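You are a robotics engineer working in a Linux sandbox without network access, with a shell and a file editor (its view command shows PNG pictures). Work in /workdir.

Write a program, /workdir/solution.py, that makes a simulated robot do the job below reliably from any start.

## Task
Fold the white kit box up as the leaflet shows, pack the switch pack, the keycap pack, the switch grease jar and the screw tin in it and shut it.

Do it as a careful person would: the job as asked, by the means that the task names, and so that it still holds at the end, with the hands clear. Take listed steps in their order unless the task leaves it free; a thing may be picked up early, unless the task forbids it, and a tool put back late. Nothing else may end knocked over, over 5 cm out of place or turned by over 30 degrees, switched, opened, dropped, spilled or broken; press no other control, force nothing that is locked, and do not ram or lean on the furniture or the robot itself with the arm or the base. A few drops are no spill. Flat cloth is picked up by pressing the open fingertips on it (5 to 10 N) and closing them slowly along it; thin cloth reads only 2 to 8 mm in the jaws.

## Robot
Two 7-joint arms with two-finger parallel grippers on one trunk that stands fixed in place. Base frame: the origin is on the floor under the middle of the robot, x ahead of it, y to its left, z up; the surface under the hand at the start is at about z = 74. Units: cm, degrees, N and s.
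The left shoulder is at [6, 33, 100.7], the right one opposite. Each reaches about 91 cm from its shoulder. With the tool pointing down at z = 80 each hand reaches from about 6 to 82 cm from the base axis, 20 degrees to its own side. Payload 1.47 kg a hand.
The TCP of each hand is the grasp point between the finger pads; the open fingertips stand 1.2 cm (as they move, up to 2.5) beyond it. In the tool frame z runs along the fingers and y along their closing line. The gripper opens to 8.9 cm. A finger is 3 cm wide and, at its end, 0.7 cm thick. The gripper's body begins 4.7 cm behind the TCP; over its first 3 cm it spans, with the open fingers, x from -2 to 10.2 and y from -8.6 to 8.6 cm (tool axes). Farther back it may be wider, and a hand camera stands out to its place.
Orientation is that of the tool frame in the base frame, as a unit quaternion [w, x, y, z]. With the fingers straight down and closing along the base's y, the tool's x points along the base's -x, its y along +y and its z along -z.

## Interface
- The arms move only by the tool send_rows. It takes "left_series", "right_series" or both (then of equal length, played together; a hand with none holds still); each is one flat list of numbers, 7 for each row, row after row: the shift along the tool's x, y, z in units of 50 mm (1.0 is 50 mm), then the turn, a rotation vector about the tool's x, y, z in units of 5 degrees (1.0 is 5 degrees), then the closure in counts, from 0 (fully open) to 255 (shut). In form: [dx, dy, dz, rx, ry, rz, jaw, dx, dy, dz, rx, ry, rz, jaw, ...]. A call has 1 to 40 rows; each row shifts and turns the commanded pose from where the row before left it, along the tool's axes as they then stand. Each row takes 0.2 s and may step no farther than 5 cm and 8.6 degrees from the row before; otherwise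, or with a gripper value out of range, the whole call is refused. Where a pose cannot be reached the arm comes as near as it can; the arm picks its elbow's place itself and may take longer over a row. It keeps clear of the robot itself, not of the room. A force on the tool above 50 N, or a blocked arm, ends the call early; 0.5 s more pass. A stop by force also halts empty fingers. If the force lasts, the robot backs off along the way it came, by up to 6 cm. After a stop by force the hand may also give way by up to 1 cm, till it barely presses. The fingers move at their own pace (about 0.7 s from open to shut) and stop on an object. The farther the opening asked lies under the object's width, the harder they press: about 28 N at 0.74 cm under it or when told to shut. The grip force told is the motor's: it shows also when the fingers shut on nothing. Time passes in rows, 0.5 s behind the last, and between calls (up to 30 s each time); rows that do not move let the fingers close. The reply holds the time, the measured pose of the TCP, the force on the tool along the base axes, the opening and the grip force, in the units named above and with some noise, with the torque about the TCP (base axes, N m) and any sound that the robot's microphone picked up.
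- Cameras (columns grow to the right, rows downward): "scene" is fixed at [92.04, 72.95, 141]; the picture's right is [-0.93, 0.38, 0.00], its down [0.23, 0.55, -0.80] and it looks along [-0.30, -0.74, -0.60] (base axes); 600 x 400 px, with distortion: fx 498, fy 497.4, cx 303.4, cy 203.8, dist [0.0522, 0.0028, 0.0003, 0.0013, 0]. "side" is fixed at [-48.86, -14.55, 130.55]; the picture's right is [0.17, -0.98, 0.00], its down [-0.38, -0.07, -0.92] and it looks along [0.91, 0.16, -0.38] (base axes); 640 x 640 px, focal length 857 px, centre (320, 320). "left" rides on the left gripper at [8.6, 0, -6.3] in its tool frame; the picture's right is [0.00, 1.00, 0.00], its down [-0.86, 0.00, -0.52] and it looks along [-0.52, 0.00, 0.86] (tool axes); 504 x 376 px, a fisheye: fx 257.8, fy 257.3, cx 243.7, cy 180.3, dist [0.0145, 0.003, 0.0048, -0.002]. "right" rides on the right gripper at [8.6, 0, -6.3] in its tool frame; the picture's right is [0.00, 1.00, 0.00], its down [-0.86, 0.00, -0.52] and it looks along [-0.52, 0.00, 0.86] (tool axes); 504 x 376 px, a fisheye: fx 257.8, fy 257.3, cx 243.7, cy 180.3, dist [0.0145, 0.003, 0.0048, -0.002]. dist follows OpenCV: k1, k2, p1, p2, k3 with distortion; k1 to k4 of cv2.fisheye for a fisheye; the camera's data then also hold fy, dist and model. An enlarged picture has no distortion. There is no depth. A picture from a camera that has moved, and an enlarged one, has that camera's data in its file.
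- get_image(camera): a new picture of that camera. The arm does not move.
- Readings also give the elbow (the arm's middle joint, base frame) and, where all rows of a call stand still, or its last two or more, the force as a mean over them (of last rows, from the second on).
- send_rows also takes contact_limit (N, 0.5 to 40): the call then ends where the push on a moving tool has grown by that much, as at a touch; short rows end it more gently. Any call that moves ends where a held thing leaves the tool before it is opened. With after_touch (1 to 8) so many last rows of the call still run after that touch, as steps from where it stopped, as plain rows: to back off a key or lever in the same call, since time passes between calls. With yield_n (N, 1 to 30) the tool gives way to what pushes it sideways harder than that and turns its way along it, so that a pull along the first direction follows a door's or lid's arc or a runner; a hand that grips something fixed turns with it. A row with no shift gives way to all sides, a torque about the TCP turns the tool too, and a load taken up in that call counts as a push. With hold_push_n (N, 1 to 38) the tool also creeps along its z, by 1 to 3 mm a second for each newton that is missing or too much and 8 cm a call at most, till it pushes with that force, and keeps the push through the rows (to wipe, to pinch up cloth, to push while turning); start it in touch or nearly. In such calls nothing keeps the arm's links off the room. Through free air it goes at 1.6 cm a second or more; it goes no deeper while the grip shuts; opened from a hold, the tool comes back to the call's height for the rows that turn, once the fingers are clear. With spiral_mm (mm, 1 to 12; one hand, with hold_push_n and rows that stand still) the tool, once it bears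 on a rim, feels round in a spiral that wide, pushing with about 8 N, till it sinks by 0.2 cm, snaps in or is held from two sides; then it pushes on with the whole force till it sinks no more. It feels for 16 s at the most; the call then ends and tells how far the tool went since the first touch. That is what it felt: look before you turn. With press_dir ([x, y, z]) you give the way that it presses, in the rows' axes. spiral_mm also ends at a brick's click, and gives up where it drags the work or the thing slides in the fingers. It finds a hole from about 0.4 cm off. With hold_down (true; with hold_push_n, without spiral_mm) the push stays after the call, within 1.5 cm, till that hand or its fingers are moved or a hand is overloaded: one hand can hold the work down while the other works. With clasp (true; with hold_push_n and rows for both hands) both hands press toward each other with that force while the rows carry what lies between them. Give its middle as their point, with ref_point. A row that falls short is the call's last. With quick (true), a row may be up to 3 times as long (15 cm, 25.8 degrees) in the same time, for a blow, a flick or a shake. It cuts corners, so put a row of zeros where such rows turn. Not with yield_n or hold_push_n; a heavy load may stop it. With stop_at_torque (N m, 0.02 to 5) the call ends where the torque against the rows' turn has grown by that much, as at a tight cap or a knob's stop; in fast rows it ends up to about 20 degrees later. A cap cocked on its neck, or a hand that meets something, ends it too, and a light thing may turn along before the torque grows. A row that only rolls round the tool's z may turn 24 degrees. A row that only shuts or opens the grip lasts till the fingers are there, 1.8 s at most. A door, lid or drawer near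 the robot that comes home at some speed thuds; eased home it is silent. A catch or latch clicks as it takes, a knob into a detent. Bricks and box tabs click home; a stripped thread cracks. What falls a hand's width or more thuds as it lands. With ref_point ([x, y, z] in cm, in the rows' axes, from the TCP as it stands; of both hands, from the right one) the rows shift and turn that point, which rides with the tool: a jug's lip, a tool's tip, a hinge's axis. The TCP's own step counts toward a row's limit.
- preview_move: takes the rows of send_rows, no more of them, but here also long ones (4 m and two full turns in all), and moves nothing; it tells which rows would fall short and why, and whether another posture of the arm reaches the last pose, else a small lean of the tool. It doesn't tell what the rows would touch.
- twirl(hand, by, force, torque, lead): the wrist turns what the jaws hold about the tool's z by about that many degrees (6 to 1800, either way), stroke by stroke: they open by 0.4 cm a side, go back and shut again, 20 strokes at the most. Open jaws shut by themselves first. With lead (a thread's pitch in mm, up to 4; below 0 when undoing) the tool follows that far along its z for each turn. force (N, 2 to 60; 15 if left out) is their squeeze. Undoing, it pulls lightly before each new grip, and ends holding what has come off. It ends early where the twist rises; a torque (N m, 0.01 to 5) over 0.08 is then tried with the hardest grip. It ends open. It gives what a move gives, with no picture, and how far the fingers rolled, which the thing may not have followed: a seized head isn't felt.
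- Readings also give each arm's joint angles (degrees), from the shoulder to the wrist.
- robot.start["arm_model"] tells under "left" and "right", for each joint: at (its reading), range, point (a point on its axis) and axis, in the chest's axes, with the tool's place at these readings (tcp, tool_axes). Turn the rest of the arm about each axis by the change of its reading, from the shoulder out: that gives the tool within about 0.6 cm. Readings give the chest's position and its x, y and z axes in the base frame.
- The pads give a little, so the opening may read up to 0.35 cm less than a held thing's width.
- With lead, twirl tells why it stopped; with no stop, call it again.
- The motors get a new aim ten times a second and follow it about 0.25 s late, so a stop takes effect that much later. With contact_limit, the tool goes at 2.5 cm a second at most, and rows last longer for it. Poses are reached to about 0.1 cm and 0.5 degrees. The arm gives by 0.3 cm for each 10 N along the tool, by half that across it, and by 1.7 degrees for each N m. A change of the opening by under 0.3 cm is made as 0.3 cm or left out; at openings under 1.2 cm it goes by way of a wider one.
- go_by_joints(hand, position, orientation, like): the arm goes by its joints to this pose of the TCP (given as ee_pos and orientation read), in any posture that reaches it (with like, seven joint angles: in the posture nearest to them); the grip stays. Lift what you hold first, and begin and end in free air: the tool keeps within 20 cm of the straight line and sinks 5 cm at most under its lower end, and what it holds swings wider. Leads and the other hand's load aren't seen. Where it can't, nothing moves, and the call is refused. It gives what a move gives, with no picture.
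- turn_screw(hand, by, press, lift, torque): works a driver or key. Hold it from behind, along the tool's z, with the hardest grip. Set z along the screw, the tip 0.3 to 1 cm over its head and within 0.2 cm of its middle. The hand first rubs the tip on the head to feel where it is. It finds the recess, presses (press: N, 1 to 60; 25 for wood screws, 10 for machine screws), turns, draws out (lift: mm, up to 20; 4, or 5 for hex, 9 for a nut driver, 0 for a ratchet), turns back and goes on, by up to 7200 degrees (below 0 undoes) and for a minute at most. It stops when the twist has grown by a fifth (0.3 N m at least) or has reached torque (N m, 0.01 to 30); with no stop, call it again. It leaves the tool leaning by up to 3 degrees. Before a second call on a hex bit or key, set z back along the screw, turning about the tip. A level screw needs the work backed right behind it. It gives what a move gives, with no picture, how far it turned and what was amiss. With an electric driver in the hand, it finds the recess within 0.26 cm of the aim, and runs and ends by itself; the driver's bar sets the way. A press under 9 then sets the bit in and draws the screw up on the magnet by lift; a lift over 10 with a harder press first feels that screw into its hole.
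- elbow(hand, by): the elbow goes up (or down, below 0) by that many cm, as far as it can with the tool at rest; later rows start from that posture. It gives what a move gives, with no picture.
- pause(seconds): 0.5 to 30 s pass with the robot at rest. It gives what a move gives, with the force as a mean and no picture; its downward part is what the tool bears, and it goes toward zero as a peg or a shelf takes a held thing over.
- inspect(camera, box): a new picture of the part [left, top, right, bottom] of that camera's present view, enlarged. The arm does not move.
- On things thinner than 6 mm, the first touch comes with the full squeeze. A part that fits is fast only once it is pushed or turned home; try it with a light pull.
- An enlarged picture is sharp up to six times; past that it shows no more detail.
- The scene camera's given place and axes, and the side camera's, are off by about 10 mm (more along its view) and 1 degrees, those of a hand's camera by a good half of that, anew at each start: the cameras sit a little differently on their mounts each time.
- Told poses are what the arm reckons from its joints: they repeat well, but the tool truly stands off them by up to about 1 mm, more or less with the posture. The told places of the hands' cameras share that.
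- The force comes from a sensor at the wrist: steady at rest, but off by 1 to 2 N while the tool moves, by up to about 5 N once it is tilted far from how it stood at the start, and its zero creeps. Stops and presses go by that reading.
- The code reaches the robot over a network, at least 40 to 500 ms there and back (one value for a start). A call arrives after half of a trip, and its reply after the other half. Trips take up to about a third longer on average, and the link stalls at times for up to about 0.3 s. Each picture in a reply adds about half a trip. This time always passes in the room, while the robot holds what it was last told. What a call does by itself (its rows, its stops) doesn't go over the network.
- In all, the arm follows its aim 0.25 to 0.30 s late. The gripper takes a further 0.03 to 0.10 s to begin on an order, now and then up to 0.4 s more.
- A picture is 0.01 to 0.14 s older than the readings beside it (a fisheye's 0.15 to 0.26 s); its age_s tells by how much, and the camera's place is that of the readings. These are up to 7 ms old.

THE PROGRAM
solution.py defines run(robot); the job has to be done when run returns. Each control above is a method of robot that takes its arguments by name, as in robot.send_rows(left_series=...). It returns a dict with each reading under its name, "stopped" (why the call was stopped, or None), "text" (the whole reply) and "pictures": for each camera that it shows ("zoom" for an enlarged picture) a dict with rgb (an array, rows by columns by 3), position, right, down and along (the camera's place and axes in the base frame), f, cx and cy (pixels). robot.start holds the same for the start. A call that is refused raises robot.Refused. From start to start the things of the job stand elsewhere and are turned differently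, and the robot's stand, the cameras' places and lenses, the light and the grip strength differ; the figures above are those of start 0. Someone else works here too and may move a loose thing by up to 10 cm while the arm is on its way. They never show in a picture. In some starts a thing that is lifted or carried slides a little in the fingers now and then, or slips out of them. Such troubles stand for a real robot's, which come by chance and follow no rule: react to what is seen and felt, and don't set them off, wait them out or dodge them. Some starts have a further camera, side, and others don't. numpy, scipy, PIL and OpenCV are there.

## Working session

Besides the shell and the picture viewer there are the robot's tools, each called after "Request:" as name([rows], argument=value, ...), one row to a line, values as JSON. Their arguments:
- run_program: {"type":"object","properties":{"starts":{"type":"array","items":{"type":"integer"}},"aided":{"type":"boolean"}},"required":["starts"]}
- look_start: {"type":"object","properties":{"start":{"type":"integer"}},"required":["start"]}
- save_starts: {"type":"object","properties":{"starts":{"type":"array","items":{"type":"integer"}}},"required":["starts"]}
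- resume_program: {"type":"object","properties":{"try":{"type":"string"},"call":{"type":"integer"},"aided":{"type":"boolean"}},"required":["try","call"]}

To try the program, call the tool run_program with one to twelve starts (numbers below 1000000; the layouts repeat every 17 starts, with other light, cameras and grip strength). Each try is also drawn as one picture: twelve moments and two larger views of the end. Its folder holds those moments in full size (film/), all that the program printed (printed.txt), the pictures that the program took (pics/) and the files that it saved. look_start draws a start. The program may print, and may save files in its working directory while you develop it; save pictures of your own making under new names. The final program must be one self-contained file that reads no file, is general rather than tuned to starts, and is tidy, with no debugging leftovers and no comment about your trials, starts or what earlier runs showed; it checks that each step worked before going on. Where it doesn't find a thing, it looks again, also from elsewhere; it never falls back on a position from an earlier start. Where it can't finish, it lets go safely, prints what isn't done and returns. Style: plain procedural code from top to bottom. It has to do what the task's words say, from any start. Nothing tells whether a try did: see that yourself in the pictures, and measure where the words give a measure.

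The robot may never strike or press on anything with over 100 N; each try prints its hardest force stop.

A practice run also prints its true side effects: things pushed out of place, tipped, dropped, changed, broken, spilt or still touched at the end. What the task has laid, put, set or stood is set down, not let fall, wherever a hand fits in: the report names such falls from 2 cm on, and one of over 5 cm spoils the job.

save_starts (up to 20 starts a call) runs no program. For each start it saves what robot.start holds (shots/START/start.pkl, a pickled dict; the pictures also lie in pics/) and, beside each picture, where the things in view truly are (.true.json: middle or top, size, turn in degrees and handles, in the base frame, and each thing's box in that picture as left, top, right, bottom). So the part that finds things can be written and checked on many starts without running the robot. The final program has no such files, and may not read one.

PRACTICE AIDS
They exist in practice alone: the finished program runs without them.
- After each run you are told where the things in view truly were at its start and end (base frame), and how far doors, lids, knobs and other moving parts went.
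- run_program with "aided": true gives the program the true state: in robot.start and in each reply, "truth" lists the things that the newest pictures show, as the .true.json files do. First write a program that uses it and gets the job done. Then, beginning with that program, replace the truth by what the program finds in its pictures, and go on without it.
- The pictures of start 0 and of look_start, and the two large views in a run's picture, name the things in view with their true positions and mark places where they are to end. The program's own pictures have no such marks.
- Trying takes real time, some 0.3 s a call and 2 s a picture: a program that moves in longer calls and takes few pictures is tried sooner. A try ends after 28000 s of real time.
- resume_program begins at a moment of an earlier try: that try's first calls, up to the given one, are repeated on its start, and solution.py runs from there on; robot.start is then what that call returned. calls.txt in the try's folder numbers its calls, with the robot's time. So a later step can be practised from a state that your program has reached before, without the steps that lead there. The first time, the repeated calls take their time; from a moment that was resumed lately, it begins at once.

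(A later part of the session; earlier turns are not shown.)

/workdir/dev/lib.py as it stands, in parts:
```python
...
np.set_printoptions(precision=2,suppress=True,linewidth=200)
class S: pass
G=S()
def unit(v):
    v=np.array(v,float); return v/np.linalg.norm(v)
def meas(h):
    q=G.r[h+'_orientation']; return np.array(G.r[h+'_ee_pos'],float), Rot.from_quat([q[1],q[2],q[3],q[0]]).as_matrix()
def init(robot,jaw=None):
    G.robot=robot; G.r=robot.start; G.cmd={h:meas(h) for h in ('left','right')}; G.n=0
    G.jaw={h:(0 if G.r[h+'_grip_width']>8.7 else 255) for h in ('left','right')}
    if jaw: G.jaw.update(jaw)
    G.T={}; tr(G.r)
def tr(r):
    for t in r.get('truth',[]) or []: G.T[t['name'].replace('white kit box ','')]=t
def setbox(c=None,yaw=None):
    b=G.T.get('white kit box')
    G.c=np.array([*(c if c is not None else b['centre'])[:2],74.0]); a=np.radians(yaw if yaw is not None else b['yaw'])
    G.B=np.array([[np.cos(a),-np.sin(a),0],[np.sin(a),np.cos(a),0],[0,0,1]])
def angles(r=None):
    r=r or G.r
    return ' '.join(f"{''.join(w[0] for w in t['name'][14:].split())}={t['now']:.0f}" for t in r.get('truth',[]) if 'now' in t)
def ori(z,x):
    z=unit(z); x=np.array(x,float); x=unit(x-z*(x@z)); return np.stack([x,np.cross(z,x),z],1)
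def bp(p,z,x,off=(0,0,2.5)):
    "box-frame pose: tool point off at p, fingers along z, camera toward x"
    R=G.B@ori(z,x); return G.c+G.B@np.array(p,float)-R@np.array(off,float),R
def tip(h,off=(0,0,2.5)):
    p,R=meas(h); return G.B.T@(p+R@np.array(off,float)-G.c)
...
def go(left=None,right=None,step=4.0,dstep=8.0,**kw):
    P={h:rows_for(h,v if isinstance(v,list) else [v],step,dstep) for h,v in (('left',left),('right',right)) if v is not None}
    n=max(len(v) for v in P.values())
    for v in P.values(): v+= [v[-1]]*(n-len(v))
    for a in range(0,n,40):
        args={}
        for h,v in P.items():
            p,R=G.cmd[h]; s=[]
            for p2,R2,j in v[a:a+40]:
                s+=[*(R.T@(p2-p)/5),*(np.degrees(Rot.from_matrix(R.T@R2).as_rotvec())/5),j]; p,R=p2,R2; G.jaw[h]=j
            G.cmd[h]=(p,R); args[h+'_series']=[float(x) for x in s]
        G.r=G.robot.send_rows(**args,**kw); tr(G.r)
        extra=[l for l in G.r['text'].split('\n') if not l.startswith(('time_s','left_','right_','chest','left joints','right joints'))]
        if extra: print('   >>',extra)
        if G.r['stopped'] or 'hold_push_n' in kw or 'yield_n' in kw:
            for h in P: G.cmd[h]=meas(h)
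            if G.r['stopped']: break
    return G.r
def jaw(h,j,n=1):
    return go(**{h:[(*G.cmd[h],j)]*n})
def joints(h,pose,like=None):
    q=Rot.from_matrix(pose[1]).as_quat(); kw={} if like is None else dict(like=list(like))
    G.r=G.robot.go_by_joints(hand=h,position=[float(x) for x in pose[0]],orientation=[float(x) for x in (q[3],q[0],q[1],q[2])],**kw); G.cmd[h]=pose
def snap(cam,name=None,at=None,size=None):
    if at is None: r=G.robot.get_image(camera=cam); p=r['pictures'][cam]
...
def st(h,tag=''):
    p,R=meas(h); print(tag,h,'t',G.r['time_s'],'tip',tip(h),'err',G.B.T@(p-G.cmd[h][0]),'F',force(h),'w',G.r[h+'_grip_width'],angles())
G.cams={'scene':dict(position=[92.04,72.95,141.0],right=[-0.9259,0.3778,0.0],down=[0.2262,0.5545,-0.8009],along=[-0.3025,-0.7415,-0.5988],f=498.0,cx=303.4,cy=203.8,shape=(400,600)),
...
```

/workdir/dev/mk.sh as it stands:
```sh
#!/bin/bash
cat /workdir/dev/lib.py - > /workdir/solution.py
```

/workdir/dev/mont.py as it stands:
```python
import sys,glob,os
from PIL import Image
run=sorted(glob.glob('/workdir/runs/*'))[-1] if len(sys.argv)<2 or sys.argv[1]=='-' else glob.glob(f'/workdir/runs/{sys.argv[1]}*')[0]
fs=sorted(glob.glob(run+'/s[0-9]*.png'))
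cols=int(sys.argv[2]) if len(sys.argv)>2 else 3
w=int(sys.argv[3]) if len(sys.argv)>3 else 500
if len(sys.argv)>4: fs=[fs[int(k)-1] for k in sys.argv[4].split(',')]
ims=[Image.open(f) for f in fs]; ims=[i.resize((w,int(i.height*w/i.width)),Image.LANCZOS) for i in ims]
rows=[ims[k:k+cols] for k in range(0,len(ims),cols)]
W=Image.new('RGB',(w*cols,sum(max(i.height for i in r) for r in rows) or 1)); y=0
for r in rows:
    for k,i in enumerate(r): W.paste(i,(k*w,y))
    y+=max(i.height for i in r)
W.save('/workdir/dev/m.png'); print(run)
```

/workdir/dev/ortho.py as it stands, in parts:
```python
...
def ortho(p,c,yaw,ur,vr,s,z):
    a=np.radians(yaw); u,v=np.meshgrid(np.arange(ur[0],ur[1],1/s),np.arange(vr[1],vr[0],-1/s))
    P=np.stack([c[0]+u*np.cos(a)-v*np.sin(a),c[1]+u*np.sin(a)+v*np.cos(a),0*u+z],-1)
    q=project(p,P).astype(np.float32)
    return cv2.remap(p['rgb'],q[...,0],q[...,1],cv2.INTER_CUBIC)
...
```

```bash
cd /workdir; python3 dev/mont.py - 3 560; cut -c1-150 runs/003*/printed.txt
```

```text
/workdir/runs/003_start0
 right t 1.8 tip [-0.02 -2.16 10.02] err [-0.03  0.03 -0.  ] F [-0.27  0.42  0.2 ] w 8.89 fw=-0 bw=-0 wt=-0 ls=0 rs=0 iw=-0 lfe=-0 rfe=-0 lbe=0 rbe=0
snap 1 None fw=-0 bw=-0 wt=-0 ls=0 rs=0 iw=-0 lfe=-0 rfe=-0 lbe=0 rbe=0
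   >> ['right hand out of reach, approached as far as the arm can: row 5 (row 5: the arm is stretched; short by 3.0 cm and 1.0 degrees)', 'the right w
 right t 3.7 tip [-0.3  12.87 10.04] err [0. 0. 0.] F [-0.   -0.36  0.  ] w 8.89 l=-0 bw=-0 lf=0 llw=0 rlw=0 lbe=0 rbe=0 ls=0 rs=0 fw=-0
snap 2 None l=-0 bw=-0 lf=0 llw=0 rlw=0 lbe=0 rbe=0 ls=0 rs=0 fw=-0
   >> ['the right wrist leant on something, up to 5 N', 'stops so far: 1']
snap 3 open fw=-0 rfe=-0 wt=-0 rs=0 iw=-0 bw=-0 rbe=0 lfe=-0 ls=0 l=-0
   >> ['stops so far: 1']
snap 4 shut fw=-0 rfe=-0 wt=-0 rs=0 iw=-0 bw=-0 rbe=0 lfe=-0 ls=0 l=-0
snap 5 shut fw=-0 rfe=-0 wt=-0 rs=0 iw=-0 bw=-0 rbe=0 lfe=-0 ls=0 l=-0
   >> ['stops so far: 1']
 right t 11.3 tip [ 5.99 -5.4  13.43] err [-0.02 -0.01 -0.07] F [-0.17 -0.11  0.1 ] w 0.0 fw=-0 rfe=-0 wt=-0 rs=0 iw=-0 bw=-0 rbe=0 lfe=-0 ls=0 l=-0
snap 6 shut fw=-0 rfe=-0 wt=-0 rs=0 iw=-0 bw=-0 rbe=0 lfe=-0 ls=0 l=-0
snap 7 shut fw=-0 rfe=-0 wt=-0 rs=0 iw=-0 bw=-0 rbe=0 lfe=-0 ls=0 l=-0
   >> ['stops so far: 1']
   >> ['stops so far: 1', "stopped in row 12 (right hand): the force on the tool changed by as much as was asked; the commanded pose now lies on the r
touch right t 17.2 tip [20.    0.04 -0.07] err [0. 0. 0.] F [-0.09 -0.41  0.5 ] w 0.0 rs=0 rfe=-0 rbe=0 rlw=0 fw=-0 bw=-0 wt=-0 iw=-0 l=-0 lf=0
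stopped in row 12 (right hand): the force on the tool changed by as much as was asked; the commanded pose now lies on the row's line, as far along as 
   >> ['stops so far: 1']
down right t 18.4 tip [20.01  0.03 -0.07] err [0.  0.  0.1] F [ 0.96 -1.29  4.  ] w 0.0 rs=0 rfe=-0 rbe=0 rlw=0 fw=-0 bw=-0 wt=-0 iw=-0 l=-0 lf=0
   >> ['stops so far: 1']
down right t 19.6 tip [20.01  0.03 -0.07] err [0.  0.  0.2] F [ 2.19 -2.63  8.3 ] w 0.0 rs=0 rfe=-0 rbe=0 rlw=0 fw=-0 bw=-0 wt=-0 iw=-0 l=-0 lf=0
   >> ['stops so far: 1']
down right t 20.8 tip [20.    0.04 -0.07] err [-0.01  0.01  0.3 ] F [ 3.36 -3.9  12.5 ] w 0.0 rs=0 rfe=-0 rbe=0 rlw=0 fw=-0 bw=-0 wt=-0 iw=-0 l=-0 lf=
   >> ['stops so far: 1']
up right t 22.1 tip [20.01  0.03 -0.07] err [0.  0.  0.2] F [ 2.21 -2.86  8.5 ] w 0.0 rs=0 rfe=-0 rbe=0 rlw=0 fw=-0 bw=-0 wt=-0 iw=-0 l=-0 lf=0
   >> ['stops so far: 1']
up right t 23.3 tip [20.01  0.03 -0.07] err [0.  0.  0.1] F [ 0.98 -1.51  4.4 ] w 0.0 rs=0 rfe=-0 rbe=0 rlw=0 fw=-0 bw=-0 wt=-0 iw=-0 l=-0 lf=0
   >> ['stops so far: 1']
up right t 24.5 tip [20.    0.04 -0.07] err [0. 0. 0.] F [ 0.11 -0.17  0.5 ] w 0.0 rs=0 rfe=-0 rbe=0 rlw=0 fw=-0 bw=-0 wt=-0 iw=-0 l=-0 lf=0
   >> ['stops so far: 1']
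up right t 25.7 tip [20.01  0.02  0.03] err [ 0.01 -0.02  0.  ] F [-0.22 -0.03  0.1 ] w 0.0 rs=0 rfe=-0 rbe=0 rlw=0 fw=-0 bw=-0 wt=-0 iw=-0 l=-0 lf=0
   >> ['stops so far: 1']
up right t 26.9 tip [20.    0.01  0.14] err [-0.01 -0.03  0.01] F [-0.14  0.03  0.  ] w 0.0 rs=0 rfe=-0 rbe=0 rlw=0 fw=-0 bw=-0 wt=-0 iw=-0 l=-0 lf=0
   >> ['stops so far: 1']
up right t 28.1 tip [20.03  0.    0.23] err [ 0.02 -0.03  0.  ] F [0.03 0.14 0.1 ] w 0.0 rs=0 rfe=-0 rbe=0 rlw=0 fw=-0 bw=-0 wt=-0 iw=-0 l=-0 lf=0
   >> ['stops so far: 1']
 right t 28.9 tip [19.95 -0.02  2.  ] err [-0.05 -0.03  0.  ] F [-0.14  0.03  0.3 ] w 0.0 rs=0 rfe=-0 rbe=0 rlw=0 fw=-0 bw=-0 wt=-0 iw=-0 l=-0 lf=0
   >> ['stops so far: 1']
   >> ['stops so far: 1', "stopped in row 11 (right hand): the force on the tool changed by as much as was asked; the commanded pose now lies on the r
touch right t 33.5 tip [-0.01  0.07  0.23] err [0. 0. 0.] F [ 0.36 -0.    0.7 ] w 0.0 fw=0 bw=0 wt=-0 ls=0 rs=0 iw=-0 lbe=0 rbe=0 lfe=0 rfe=0
stopped in row 11 (right hand): the force on the tool changed by as much as was asked; the commanded pose now lies on the row's line, as far along as 
   >> ['stops so far: 1']
down right t 34.8 tip [-0.02  0.08  0.22] err [-0.01  0.01  0.09] F [ 0.77 -0.45  2.8 ] w 0.0 fw=0 bw=0 wt=-0 ls=0 rs=0 iw=-0 lbe=0 rbe=0 lfe=0 rfe=0
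   >> ['stops so far: 1']
down right t 36.0 tip [-0.02  0.08  0.21] err [-0.01  0.01  0.18] F [ 1.65 -1.07  5.1 ] w 0.0 fw=0 bw=0 wt=-0 ls=0 rs=0 iw=-0 lbe=0 rbe=0 lfe=0 rfe=0
   >> ['stops so far: 1']
down right t 37.2 tip [-0.02  0.07  0.21] err [-0.01  0.01  0.28] F [ 2.48 -1.61  7.2 ] w 0.0 fw=0 bw=0 wt=-0 ls=0 rs=0 iw=-0 lbe=0 rbe=0 lfe=0 rfe=0
   >> ['stops so far: 1']
up right t 38.4 tip [-0.02  0.08  0.21] err [-0.01  0.01  0.18] F [ 1.79 -1.1   5.2 ] w 0.0 fw=0 bw=0 wt=-0 ls=0 rs=0 iw=-0 lbe=0 rbe=0 lfe=0 rfe=0
   >> ['stops so far: 1']
up right t 39.7 tip [-0.02  0.08  0.22] err [-0.01  0.01  0.09] F [ 0.83 -0.54  3.2 ] w 0.0 fw=0 bw=0 wt=-0 ls=0 rs=0 iw=-0 lbe=0 rbe=0 lfe=0 rfe=0
   >> ['stops so far: 1']
up right t 40.9 tip [-0.02  0.08  0.23] err [-0.01  0.01  0.  ] F [-0.05  0.08  0.6 ] w 0.0 fw=0 bw=0 wt=-0 ls=0 rs=0 iw=-0 lbe=0 rbe=0 lfe=0 rfe=0
   >> ['stops so far: 1']
up right t 42.1 tip [-0.01  0.03  0.33] err [-0.   -0.04  0.  ] F [ 0.05 -0.08  0.3 ] w 0.0 fw=0 bw=0 wt=-0 ls=0 rs=0 iw=-0 lbe=0 rbe=0 lfe=0 rfe=0
   >> ['stops so far: 1']
up right t 43.3 tip [-0.02  0.03  0.44] err [-0.01 -0.04  0.01] F [-0.03 -0.14  0.4 ] w 0.0 fw=0 bw=0 wt=-0 ls=0 rs=0 iw=-0 lbe=0 rbe=0 lfe=0 rfe=0
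   >> ['stops so far: 1']
up right t 44.5 tip [-0.01  0.05  0.52] err [ 0.   -0.02 -0.01] F [ 0.14 -0.03  0.2 ] w 0.0 fw=0 bw=0 wt=-0 ls=0 rs=0 iw=-0 lbe=0 rbe=0 lfe=0 rfe=0
   >> ['stops so far: 1']
 right t 45.4 tip [0.01 0.   1.96] err [ 0.01 -0.   -0.04] F [-0.2  -0.25  0.  ] w 0.0 fw=0 bw=0 wt=-0 ls=0 rs=0 iw=-0 lbe=0 rbe=0 lfe=0 rfe=0
```

View /workdir/dev/m.png

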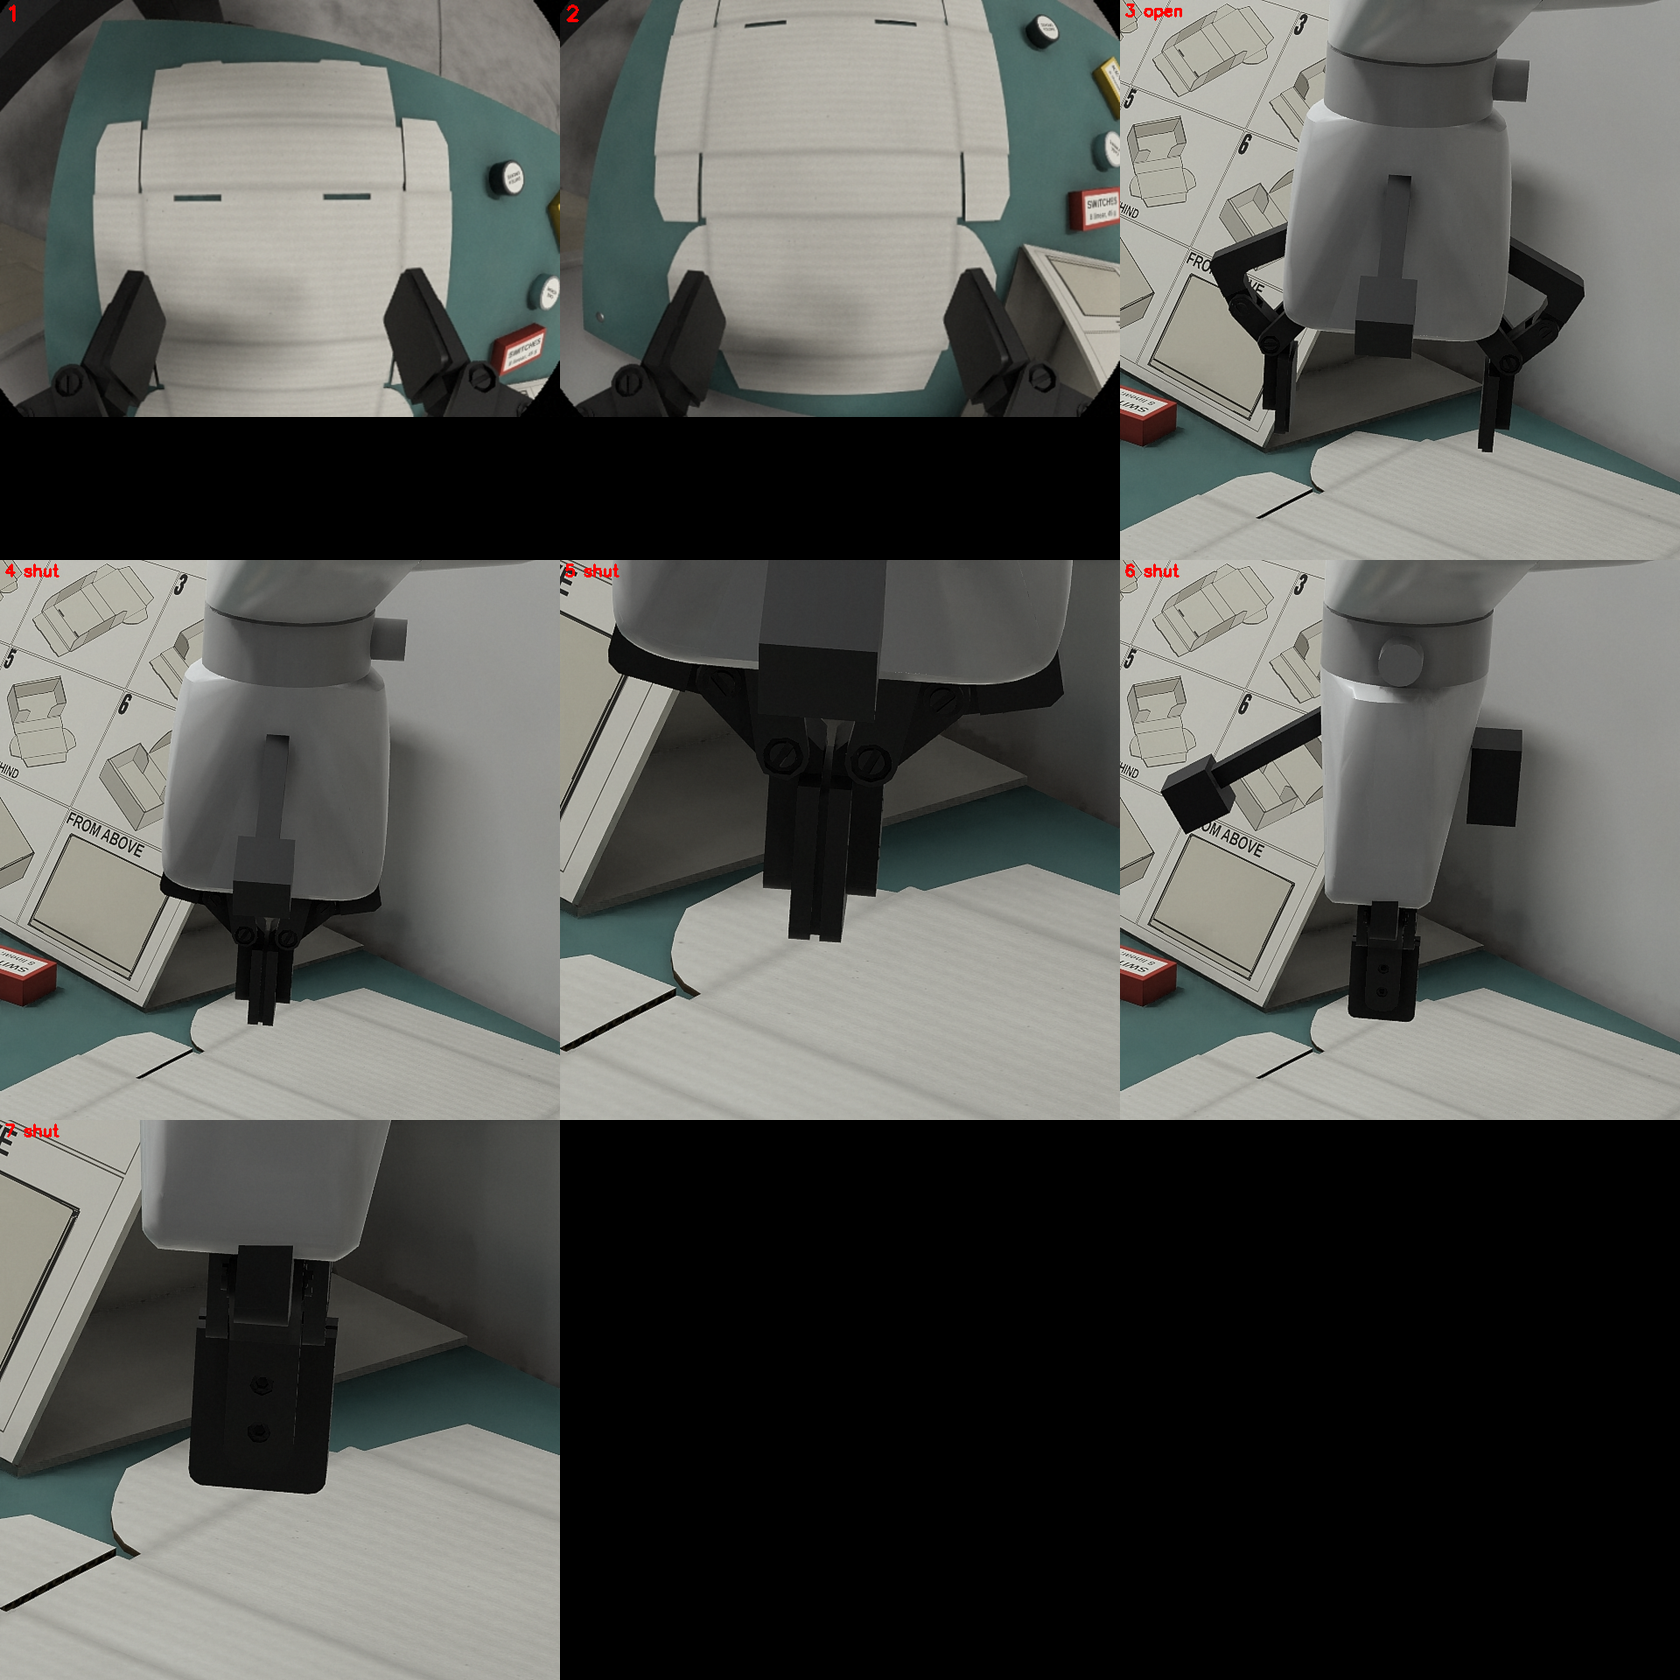

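```bash
cd /workdir; cat > dev/o2.py <<'E'
import sys; sys.path.insert(0,'dev')
from ortho import *
from PIL import Image
fs=sorted(glob.glob('runs/003*/pics/*right.png'))[1:]
ims=[]
for f,vr in zip(fs,[(-19,7),(2,28)]):
    p=json.load(open(f[:-3]+'json')); p['rgb']=np.array(Image.open(f).convert('RGB'))
    s=28
    o=ortho(p,[52.8,-9.9],-122.8,(-17,17),vr,s,74.3)
    for u in range(-16,17,2):
        for v in range(vr[0]+vr[0]%2,vr[1],2):
            cv2.circle(o,(int((u+17)*s),int((vr[1]-v)*s)),1,(255,0,0),-1)
            if u==-16: cv2.putText(o,str(v),(0,int((vr[1]-v)*s)),0,.45,(255,255,0),1)
        cv2.putText(o,str(u),(int((u+17)*s),12),0,.45,(255,0,0),1)
    ims.append(o)
Image.fromarray(np.hstack(ims)).save('dev/m.png')
E
python3 dev/o2.py
python3 - <<'E'
s=open('/workdir/dev/lib.py').read()
s=s.replace("class S: pass","_log=open('log.txt','w')\nimport builtins\ndef print(*a): builtins.print(*a,file=_log); _log.flush()\nclass S: pass")
s=s.replace("'left joints','right joints')","'left joints','right joints','stops so far')").replace("print('   >>',extra)","print('   >>',[e[:130] for e in extra])")
s=s.replace("off=(0,0,2.5)","off=(0,0,2.43)")
open('/workdir/dev/lib.py','w').write(s)
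E
dev/mk.sh <<'E'
def run(robot):
    init(robot); setbox(yaw=-122.8)
    D=(0,0,-1)
    go(left=[(*G.cmd['left'],255)],right=[(*G.cmd['right'],255)])
    go(right=bp((17,0,8),D,(0,-1,0)))
    zl=(0.35,0.2,-0.92)
    go(left=bp((-2,0,5),zl,(-1,-0.5,0))); st('left')
    go(left=bp((-2,0,-1),zl,(-1,-0.5,0)),step=.3,contact_limit=3); st('left')
    go(left=(G.cmd['left'][0]-[0,0,.3],G.cmd['left'][1])); st('left')
    # right: blade face toward the side's edge
    go(right=bp((16.5,0,1),D,(0,-1,0)))
    go(right=bp((16.5,0,0.05),D,(0,-1,0)),step=.3); st('right')
    go(right=bp((14.5,0,0.05),D,(0,-1,0)),step=.1,contact_limit=2); st('right')
    snap('side','touch',(10,0,3),24)
    u0=tip('right')[0]; L=u0-0.66-10.15
    for a in (0,3,6,10,15,20,30,45,60,75,90):
        r=np.radians(a)
        go(right=[bp((10.15+0.66+(L-.12)*np.cos(r),0,0.05+max(0,L*np.sin(r)-a/30)),D,(0,-1,0))]*3,step=.3); st('right',a)
        if a in(20,60,90): snap('side',str(a),(10,0,3),24)
    go(right=bp((17,0,4),D,(0,-1,0)),step=1); st('right')
    for k in range(3):
        G.r=robot.pause(seconds=10); st('right')
E
```

```text
(no output)
```

View /workdir/dev/m.png

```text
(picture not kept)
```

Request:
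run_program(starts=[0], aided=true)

```text
start 0: the program ran to its end; ended at 69 s after 27 calls; force stops 0; side effects: none; picture: runs/004_start0/film.png
truly, at the start (base frame, cm): white kit box middle [52.8, -9.9, 74.1], turned -123.0 degrees; switch pack middle [75.5, 6.0, 74.9], turned 62.0 degrees; white kit box inside top [53.0, -10.0, 74.3], turned -123.0 degrees; keycap pack middle [67.8, 19.0, 74.8], turned 1.0 degrees; switch grease jar middle [58.3, 11.6, 75.0], turned -107.0 degrees; screw tin middle [72.2, 11.8, 74.8], turned -147.0 degrees; white kit box right side middle [46.0, -20.5, 74.1], turned to 0.0 degrees (shut 90.0, open 0.0); white kit box right front ear middle [38.7, -15.8, 74.1], turned to -0.0 degrees (shut 90.0, open 0.0); white kit box right back ear middle [53.2, -25.1, 74.1], turned to 0.0 degrees (shut 90.0, open 0.0); white kit box front wall middle [45.6, -5.3, 74.1], turned to -0.0 degrees (shut 90.0, open 0.0); white kit box wall top middle [43.3, -3.8, 74.1], turned to -0.0 degrees (shut 90.0, open 0.0); white kit box inner wall middle [41.0, -2.4, 74.1], turned to -0.0 degrees (shut 90.0, open 0.0); white kit box back wall middle [60.0, -14.6, 74.1], turned to -0.0 degrees (shut 90.0, open 0.0); white kit box left front ear middle [52.2, 5.3, 74.1], turned to -0.0 degrees (shut 90.0, open 0.0); white kit box right lid wing middle [60.9, -28.7, 74.1], turned to 0.0 degrees (shut 90.0, open 0.0); white kit box lid middle [66.8, -18.9, 74.1], turned to -0.0 degrees (shut 90.0, open 0.0)
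truly, at the end (base frame, cm): white kit box middle [53.0, -9.8, 74.2], turned -123.0 degrees; switch pack middle [75.5, 6.0, 74.9], turned 62.0 degrees; white kit box inside top [53.1, -9.8, 74.3], turned -123.0 degrees; keycap pack middle [67.8, 19.0, 74.8], turned 1.0 degrees; switch grease jar middle [58.3, 11.6, 75.0], turned -107.0 degrees; screw tin middle [72.2, 11.8, 74.8], turned -147.0 degrees; white kit box right side middle [46.1, -20.3, 74.2], turned to -0.0 degrees (shut 90.0, open 0.0); white kit box front wall middle [45.8, -5.1, 74.2], turned to 0.0 degrees (shut 90.0, open 0.0); white kit box left front ear middle [52.5, 5.5, 74.2], turned to 0.0 degrees (shut 90.0, open 0.0); white kit box wall top middle [43.5, -3.6, 74.2], turned to -0.0 degrees (shut 90.0, open 0.0); white kit box left side middle [59.8, 0.8, 74.2], turned to 0.0 degrees (shut 90.0, open 0.0); white kit box inner wall middle [41.2, -2.1, 74.2], turned to -0.0 degrees (shut 90.0, open 0.0); white kit box right back ear middle [53.3, -24.9, 74.2], turned to 0.1 degrees (shut 90.0, open 0.0); white kit box right front ear middle [38.8, -15.5, 74.2], turned to 0.1 degrees (shut 90.0, open 0.0); white kit box back wall middle [60.2, -14.4, 74.2], turned to -0.0 degrees (shut 90.0, open 0.0); white kit box left back ear middle [66.9, -3.9, 74.2], turned to 0.0 degrees (shut 90.0, open 0.0)
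truly, parts that move: white kit box right side turns from 90 (shut) to 0 (open) degrees: 0 at the start, 0 to 0 on the way, -0 at the end; white kit box right front ear turns from 90 (shut) to 0 (open) degrees: -0 at the start, -0 to 0.1 on the way, 0.1 at the end; white kit box right back ear turns from 90 (shut) to 0 (open) degrees: 0 at the start, 0 to 0.1 on the way, 0.1 at the end; white kit box front wall turns from 90 (shut) to 0 (open) degrees: -0 at the start, -0 to -0 on the way, 0 at the end; white kit box wall top turns from 90 (shut) to 0 (open) degrees: -0 at the start, -0 to -0 on the way, -0 at the end; white kit box inner wall turns from 90 (shut) to 0 (open) degrees: -0 at the start, -0 to -0 on the way, -0 at the end; white kit box back wall turns from 90 (shut) to 0 (open) degrees: -0 at the start, -0 to -0 on the way, -0 at the end; white kit box left front ear turns from 90 (shut) to 0 (open) degrees: -0 at the start, -0 to -0 on the way, 0 at the end
```

```bash
cd /workdir; python3 dev/mont.py - 4 400; cut -c1-150 runs/004*/log.txt
```

```text
/workdir/runs/004_start0
   >> ['left hand out of reach, approached as far as the arm can: row 10 (row 10: joint 7 at its end (1 is at the shoulder); short by 0.4 ']
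 left t 6.7 tip [-5.84 -5.32 10.36] err [-3.58 -5.36  5.43] F [ 0.14  0.33 -0.1 ] w 0.0 rs=0 rfe=-0 rbe=0 lfe=-0 fw=-0 wt=-0 ls=0 iw=-0 lbe=0 bw=-0
 left t 12.1 tip [-5.77 -5.97  4.46] err [-3.51 -6.01  5.53] F [0.  0.  0.1] w 0.0 fw=-0 lfe=-0 wt=-0 ls=0 rs=0 iw=-0 rfe=-0 rbe=0 lbe=0 bw=-0
 left t 12.9 tip [-5.74 -6.1   4.13] err [-3.48 -6.14  5.5 ] F [0.11 0.19 0.3 ] w 0.0 fw=-0 lfe=-0 wt=-0 ls=0 rs=0 iw=-0 rfe=-0 rbe=0 lbe=0 bw=-0
 right t 15.3 tip [16.53  0.06  0.11] err [0.03 0.06 0.06] F [-0.17 -0.11  0.1 ] w 0.0 rs=0 fw=-0 lfe=-0 rbe=0 rfe=-0 wt=-0 ls=0 iw=-0 lbe=0 bw=-0
   >> ["stopped in row 12 (right hand): the force on the tool changed by as much as was asked; the commanded pose now lies on the row's li"]
 right t 18.3 tip [15.45  0.01  0.24] err [0. 0. 0.] F [-0.88  0.26  2.3 ] w 0.0 rs=-0 fw=-0 lfe=0 rbe=0 rfe=0 wt=-0 ls=0 iw=-0 lbe=0 rlw=-0
snap 1 touch rs=-0 fw=-0 lfe=0 rbe=0 rfe=0 wt=-0 ls=0 iw=-0 lbe=0 rlw=-0
0 right t 19.8 tip [15.51 -0.02 -0.02] err [ 0.16 -0.02 -0.07] F [ 1.47 -0.24  4.4 ] w 0.0 rs=-0 fw=0 lfe=0 rbe=0 rfe=0 wt=-0 ls=0 iw=-0 bw=-0 rlw=-0
3 right t 21.0 tip [15.44 -0.07  0.  ] err [ 0.1  -0.06 -0.19] F [ 1.19 -0.18  1.2 ] w 0.0 rs=-0 fw=-0 lfe=0 rbe=0 rfe=0 wt=-0 ls=0 iw=-0 bw=-0 rlw=-0
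6 right t 22.2 tip [15.44 -0.07  0.19] err [ 0.12 -0.06 -0.14] F [ 0.02 -0.22 -0.1 ] w 0.0 rs=-0 fw=0 lfe=0 rbe=0 rfe=0 wt=-0 ls=0 iw=-0 bw=-0 rlw=-0
10 right t 23.4 tip [15.38  0.05  0.31] err [ 0.1   0.05 -0.21] F [ 0.02 -0.22  0.  ] w 0.0 rs=-0 fw=0 lfe=0 rbe=0 rfe=0 wt=-0 ls=0 iw=-0 rlw=-0 bw=-0
15 right t 24.7 tip [15.33 -0.01  0.6 ] err [ 0.14 -0.   -0.15] F [ 0.19 -0.11  0.1 ] w 0.0 rs=-0 fw=0 lfe=0 rbe=0 rfe=0 wt=-0 ls=0 iw=-0 bw=-0 rlw=-0
20 right t 25.9 tip [15.2  -0.05  0.82] err [ 0.13 -0.05 -0.15] F [0. 0. 0.] w 0.0 rs=-0 fw=0 lfe=0 rbe=0 rfe=0 wt=-0 ls=0 iw=-0 bw=-0 rlw=-0
snap 2 20 rs=-0 fw=0 lfe=0 rbe=0 rfe=0 wt=-0 ls=0 iw=-0 bw=-0 rlw=-0
30 right t 27.6 tip [14.84  0.01  1.17] err [ 0.1   0.01 -0.2 ] F [-0.14  0.03  0.1 ] w 0.0 rs=-0 fw=0 lfe=0 rbe=0 rfe=0 wt=-0 ls=0 iw=-0 bw=-0 rlw=-0
45 right t 29.2 tip [14.12 -0.03  1.69] err [ 0.1  -0.02 -0.14] F [0.  0.  0.1] w 0.0 rs=-0 fw=0 lfe=0 rbe=0 rfe=0 wt=-0 ls=0 iw=-0 bw=-0 rlw=-0
60 right t 31.1 tip [13.24 -0.03  1.84] err [ 0.16 -0.03 -0.23] F [ 0.05 -0.08  0.1 ] w 0.0 rs=-0 fw=0 lfe=0 rbe=0 rfe=0 wt=-0 ls=0 iw=-0 bw=-0 rlw=-0
snap 3 60 rs=-0 fw=0 lfe=0 rbe=0 rfe=0 wt=-0 ls=0 iw=-0 bw=-0 rlw=-0
75 right t 33.2 tip [12.1  -0.05  1.87] err [ 0.11 -0.05 -0.16] F [ 0.3  -0.28  0.3 ] w 0.0 rs=-0 fw=0 lfe=0 rbe=0 rfe=0 wt=-0 ls=0 iw=-0 bw=-0 rlw=-0
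90 right t 35.2 tip [10.97  0.06  1.51] err [ 0.14  0.06 -0.18] F [-0.06 -0.28  0.  ] w 0.0 rs=-0 fw=0 lfe=0 rbe=0 rfe=0 wt=-0 ls=0 iw=-0 bw=-0 rlw=-0
snap 4 90 rs=-0 fw=0 lfe=0 rbe=0 rfe=0 wt=-0 ls=0 iw=-0 bw=-0 rlw=-0
 right t 37.7 tip [17.08 -0.1   3.79] err [ 0.07 -0.1  -0.21] F [-0.17 -0.11  0.1 ] w 0.0 rs=-0 fw=0 lfe=0 wt=-0 ls=0 iw=-0 rbe=0 rfe=0 bw=-0 lbe=0
 right t 48.3 tip [17.07 -0.09  3.78] err [ 0.06 -0.08 -0.22] F [-0.06 -0.28  0.  ] w 0.0 rs=-0 fw=0 lfe=0 wt=-0 ls=0 iw=-0 rbe=0 rfe=0 bw=-0 lbe=0
 right t 58.9 tip [17.07 -0.09  3.78] err [ 0.06 -0.08 -0.22] F [-0.17 -0.11  0.  ] w 0.0 rs=-0 fw=0 lfe=0 wt=-0 ls=0 iw=-0 rbe=0 rfe=0 bw=-0 lbe=0
 right t 69.4 tip [17.07 -0.09  3.78] err [ 0.06 -0.08 -0.22] F [-0.08 -0.05  0.1 ] w 0.0 rs=-0 fw=0 lfe=0 wt=-0 ls=0 iw=-0 rbe=0 rfe=0 bw=-0 lbe=0
```

```bash
cd /workdir; cat >> dev/lib.py <<'E'
def rotm(a,t):
    K=np.array([[0,-a[2],a[1]],[a[2],0,-a[0]],[-a[1],a[0],0]]); return np.eye(3)+np.sin(t)*K+(1-np.cos(t))*K@K
def fk(h,q):
    m=G.model[h]; R=np.eye(3); t=np.zeros(3); P=[];A=[]
    for i in range(7):
        a=unit(m['axis'][i]); p=np.array(m['point'][i]); P.append(R@p+t); A.append(R@a)
        Ri=rotm(a,np.radians(q[i]-m['at'][i])); t=t+R@(p-Ri@p); R=R@Ri
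    o=np.array([0,0,100.7])
    return R@np.array(m['tcp'])+t+o, R@np.array(m['tool_axes']).T, np.array(P)+o, np.array(A)
def ik(h,pose,q,n=60):
    q=np.array(q,float)
    for k in range(n):
        p,R,P,A=fk(h,q); e=np.r_[pose[0]-p,20*Rot.from_matrix(pose[1]@R.T).as_rotvec()]
        if np.linalg.norm(e)<.02: break
        J=np.vstack([np.cross(A,p-P).T,20*A.T]); dq=np.degrees(J.T@np.linalg.solve(J@J.T+4*np.eye(6),e))
        q+=dq*min(1,12/np.abs(dq).max())
    return q,np.linalg.norm(e)
def path(h,pose):
    "poses to pose, rolling the way that keeps the last joint in range"
    p,R=G.cmd[h]; q=np.array(G.r[h+'_joint angles'],float)
    sw=Rot.align_vectors([pose[1][:,2]],[R[:,2]])[0].as_rotvec(); R1=Rot.from_rotvec(sw).as_matrix()@R
    roll=Rot.from_matrix(R1.T@pose[1]).as_rotvec()[2]
    best=None
    for r in (roll,roll-np.sign(roll)*2*np.pi):
        n=int(max(2,abs(r)/.13,np.linalg.norm(pose[0]-p)/4,np.linalg.norm(sw)/.1)*1.15)+1
        W=[(p+(pose[0]-p)*k/n,Rot.from_rotvec(sw*k/n).as_matrix()@R@rotm((0,0,1),r*k/n)) for k in range(1,n+1)]
        qq=q
        for w in W[::3]+[W[-1]]: qq,e=ik(h,w,qq,8)
        if best is None or abs(qq[6])<best[0]: best=(abs(qq[6]),W)
        if abs(qq[6])<160: break
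    return best[1]
def travel(left=None,right=None):
    r=go(**{h:path(h,v) for h,v in (('left',left),('right',right)) if v is not None},step=4.9,dstep=8.5)
    return r
def sync(h):
    go(**{h:[G.cmd[h]]*2}); want=G.cmd[h]; G.cmd[h]=meas(h); go(**{h:[want]*2})
def press(h,d=.3,**kw):
    p,R=G.cmd[h]; go(**{h:(p-[0,0,6],R)},step=.4,contact_limit=2.5); go(**{h:(G.cmd[h][0]-[0,0,d],R)})
def shift(h,d,**kw):
    return go(**{h:(G.cmd[h][0]+G.B@np.array(d,float),G.cmd[h][1])},**kw)
E
python3 - <<'E'
s=open('/workdir/dev/lib.py').read()
s=s.replace("G.T={}; tr(G.r)","G.T={}; tr(G.r); G.model=robot.start.get('arm_model') or MODEL")
import pickle
m=pickle.load(open('/workdir/shots/0/start.pkl','rb'))['arm_model']
s=s.replace("G=S()","G=S()\nMODEL="+repr(m))
s=s.replace("""            p,R=G.cmd[h]; s=[]
""","""            p,R=G.cmd[h]; s=[]; P0[h]=[(p,R,0)]+v[a:a+40]
""").replace("        args={}\n","        args={}; P0={}\n")
s=s.replace("""            for h in P: G.cmd[h]=meas(h)
""","""            for h in P:
                G.cmd[h]=meas(h)
                if 'on the row' in (G.r['stopped'] or ''):
                    m=G.cmd[h][0]; best=None
                    for (p1,R1,_),(p2,R2,_) in zip(P0[h],P0[h][1:]):
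                        d=p2-p1; t=np.clip((m-p1)@d/(d@d+1e-9),0,1); e=np.linalg.norm(p1+t*d-m)
                        if best is None or e<best[0]: best=(e,p1+t*d,R1@Rot.from_rotvec(t*Rot.from_matrix(R1.T@R2).as_rotvec()).as_matrix())
                    G.cmd[h]=best[1:]
""")
s=s.replace("'w',G.r[h+'_grip_width'],angles())","'w',G.r[h+'_grip_width'],angles(None,True))")
s=s.replace("def angles(r=None):","def angles(r=None,short=False):").replace("if 'now' in t)","if 'now' in t and (not short or abs(t['now'])>.5))")
open('/workdir/dev/lib.py','w').write(s)
E
dev/mk.sh <<'E'
def run(robot):
    init(robot); setbox(yaw=-122.8)
    D=(0,0,-1)
    go(left=[(*G.cmd['left'],255)],right=[(*G.cmd['right'],255)])
    travel(right=bp((17,0,8),D,(0,-1,0)))
    zl=(0.35,0.2,-0.92)
    travel(left=bp((-2,0,15),zl,(-1,-0.5,0))); st('left')
    go(left=bp((-2,0,2),zl,(-1,-0.5,0))); press('left',.4); st('left')
    go(right=bp((16.5,0,1),D,(0,-1,0)))
    go(right=bp((16.5,0,0.08),D,(0,-1,0)),step=.3); st('right')
    go(right=bp((14.5,0,0.08),D,(0,-1,0)),step=.1,contact_limit=1.5); st('right')
    snap('side','touch',(10,0,3),24)
    u0=tip('right')[0]; L=u0-0.66-10.15
    for a in (0,3,6,10,15,20,30,45,60,75,90):
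        r=np.radians(a)
        go(right=[bp((10.15+0.66+(L-.12)*np.cos(r),0,0.08+max(0,L*np.sin(r)-a/30)),D,(0,-1,0))]*3,step=.3); st('right',a)
        if a in(20,60,90): snap('side',str(a),(10,0,3),24)
    go(right=bp((17,0,4),D,(0,-1,0)),step=1); st('right')
    for k in range(3):
        G.r=robot.pause(seconds=10); st('right')
E
```

```text
(no output)
```

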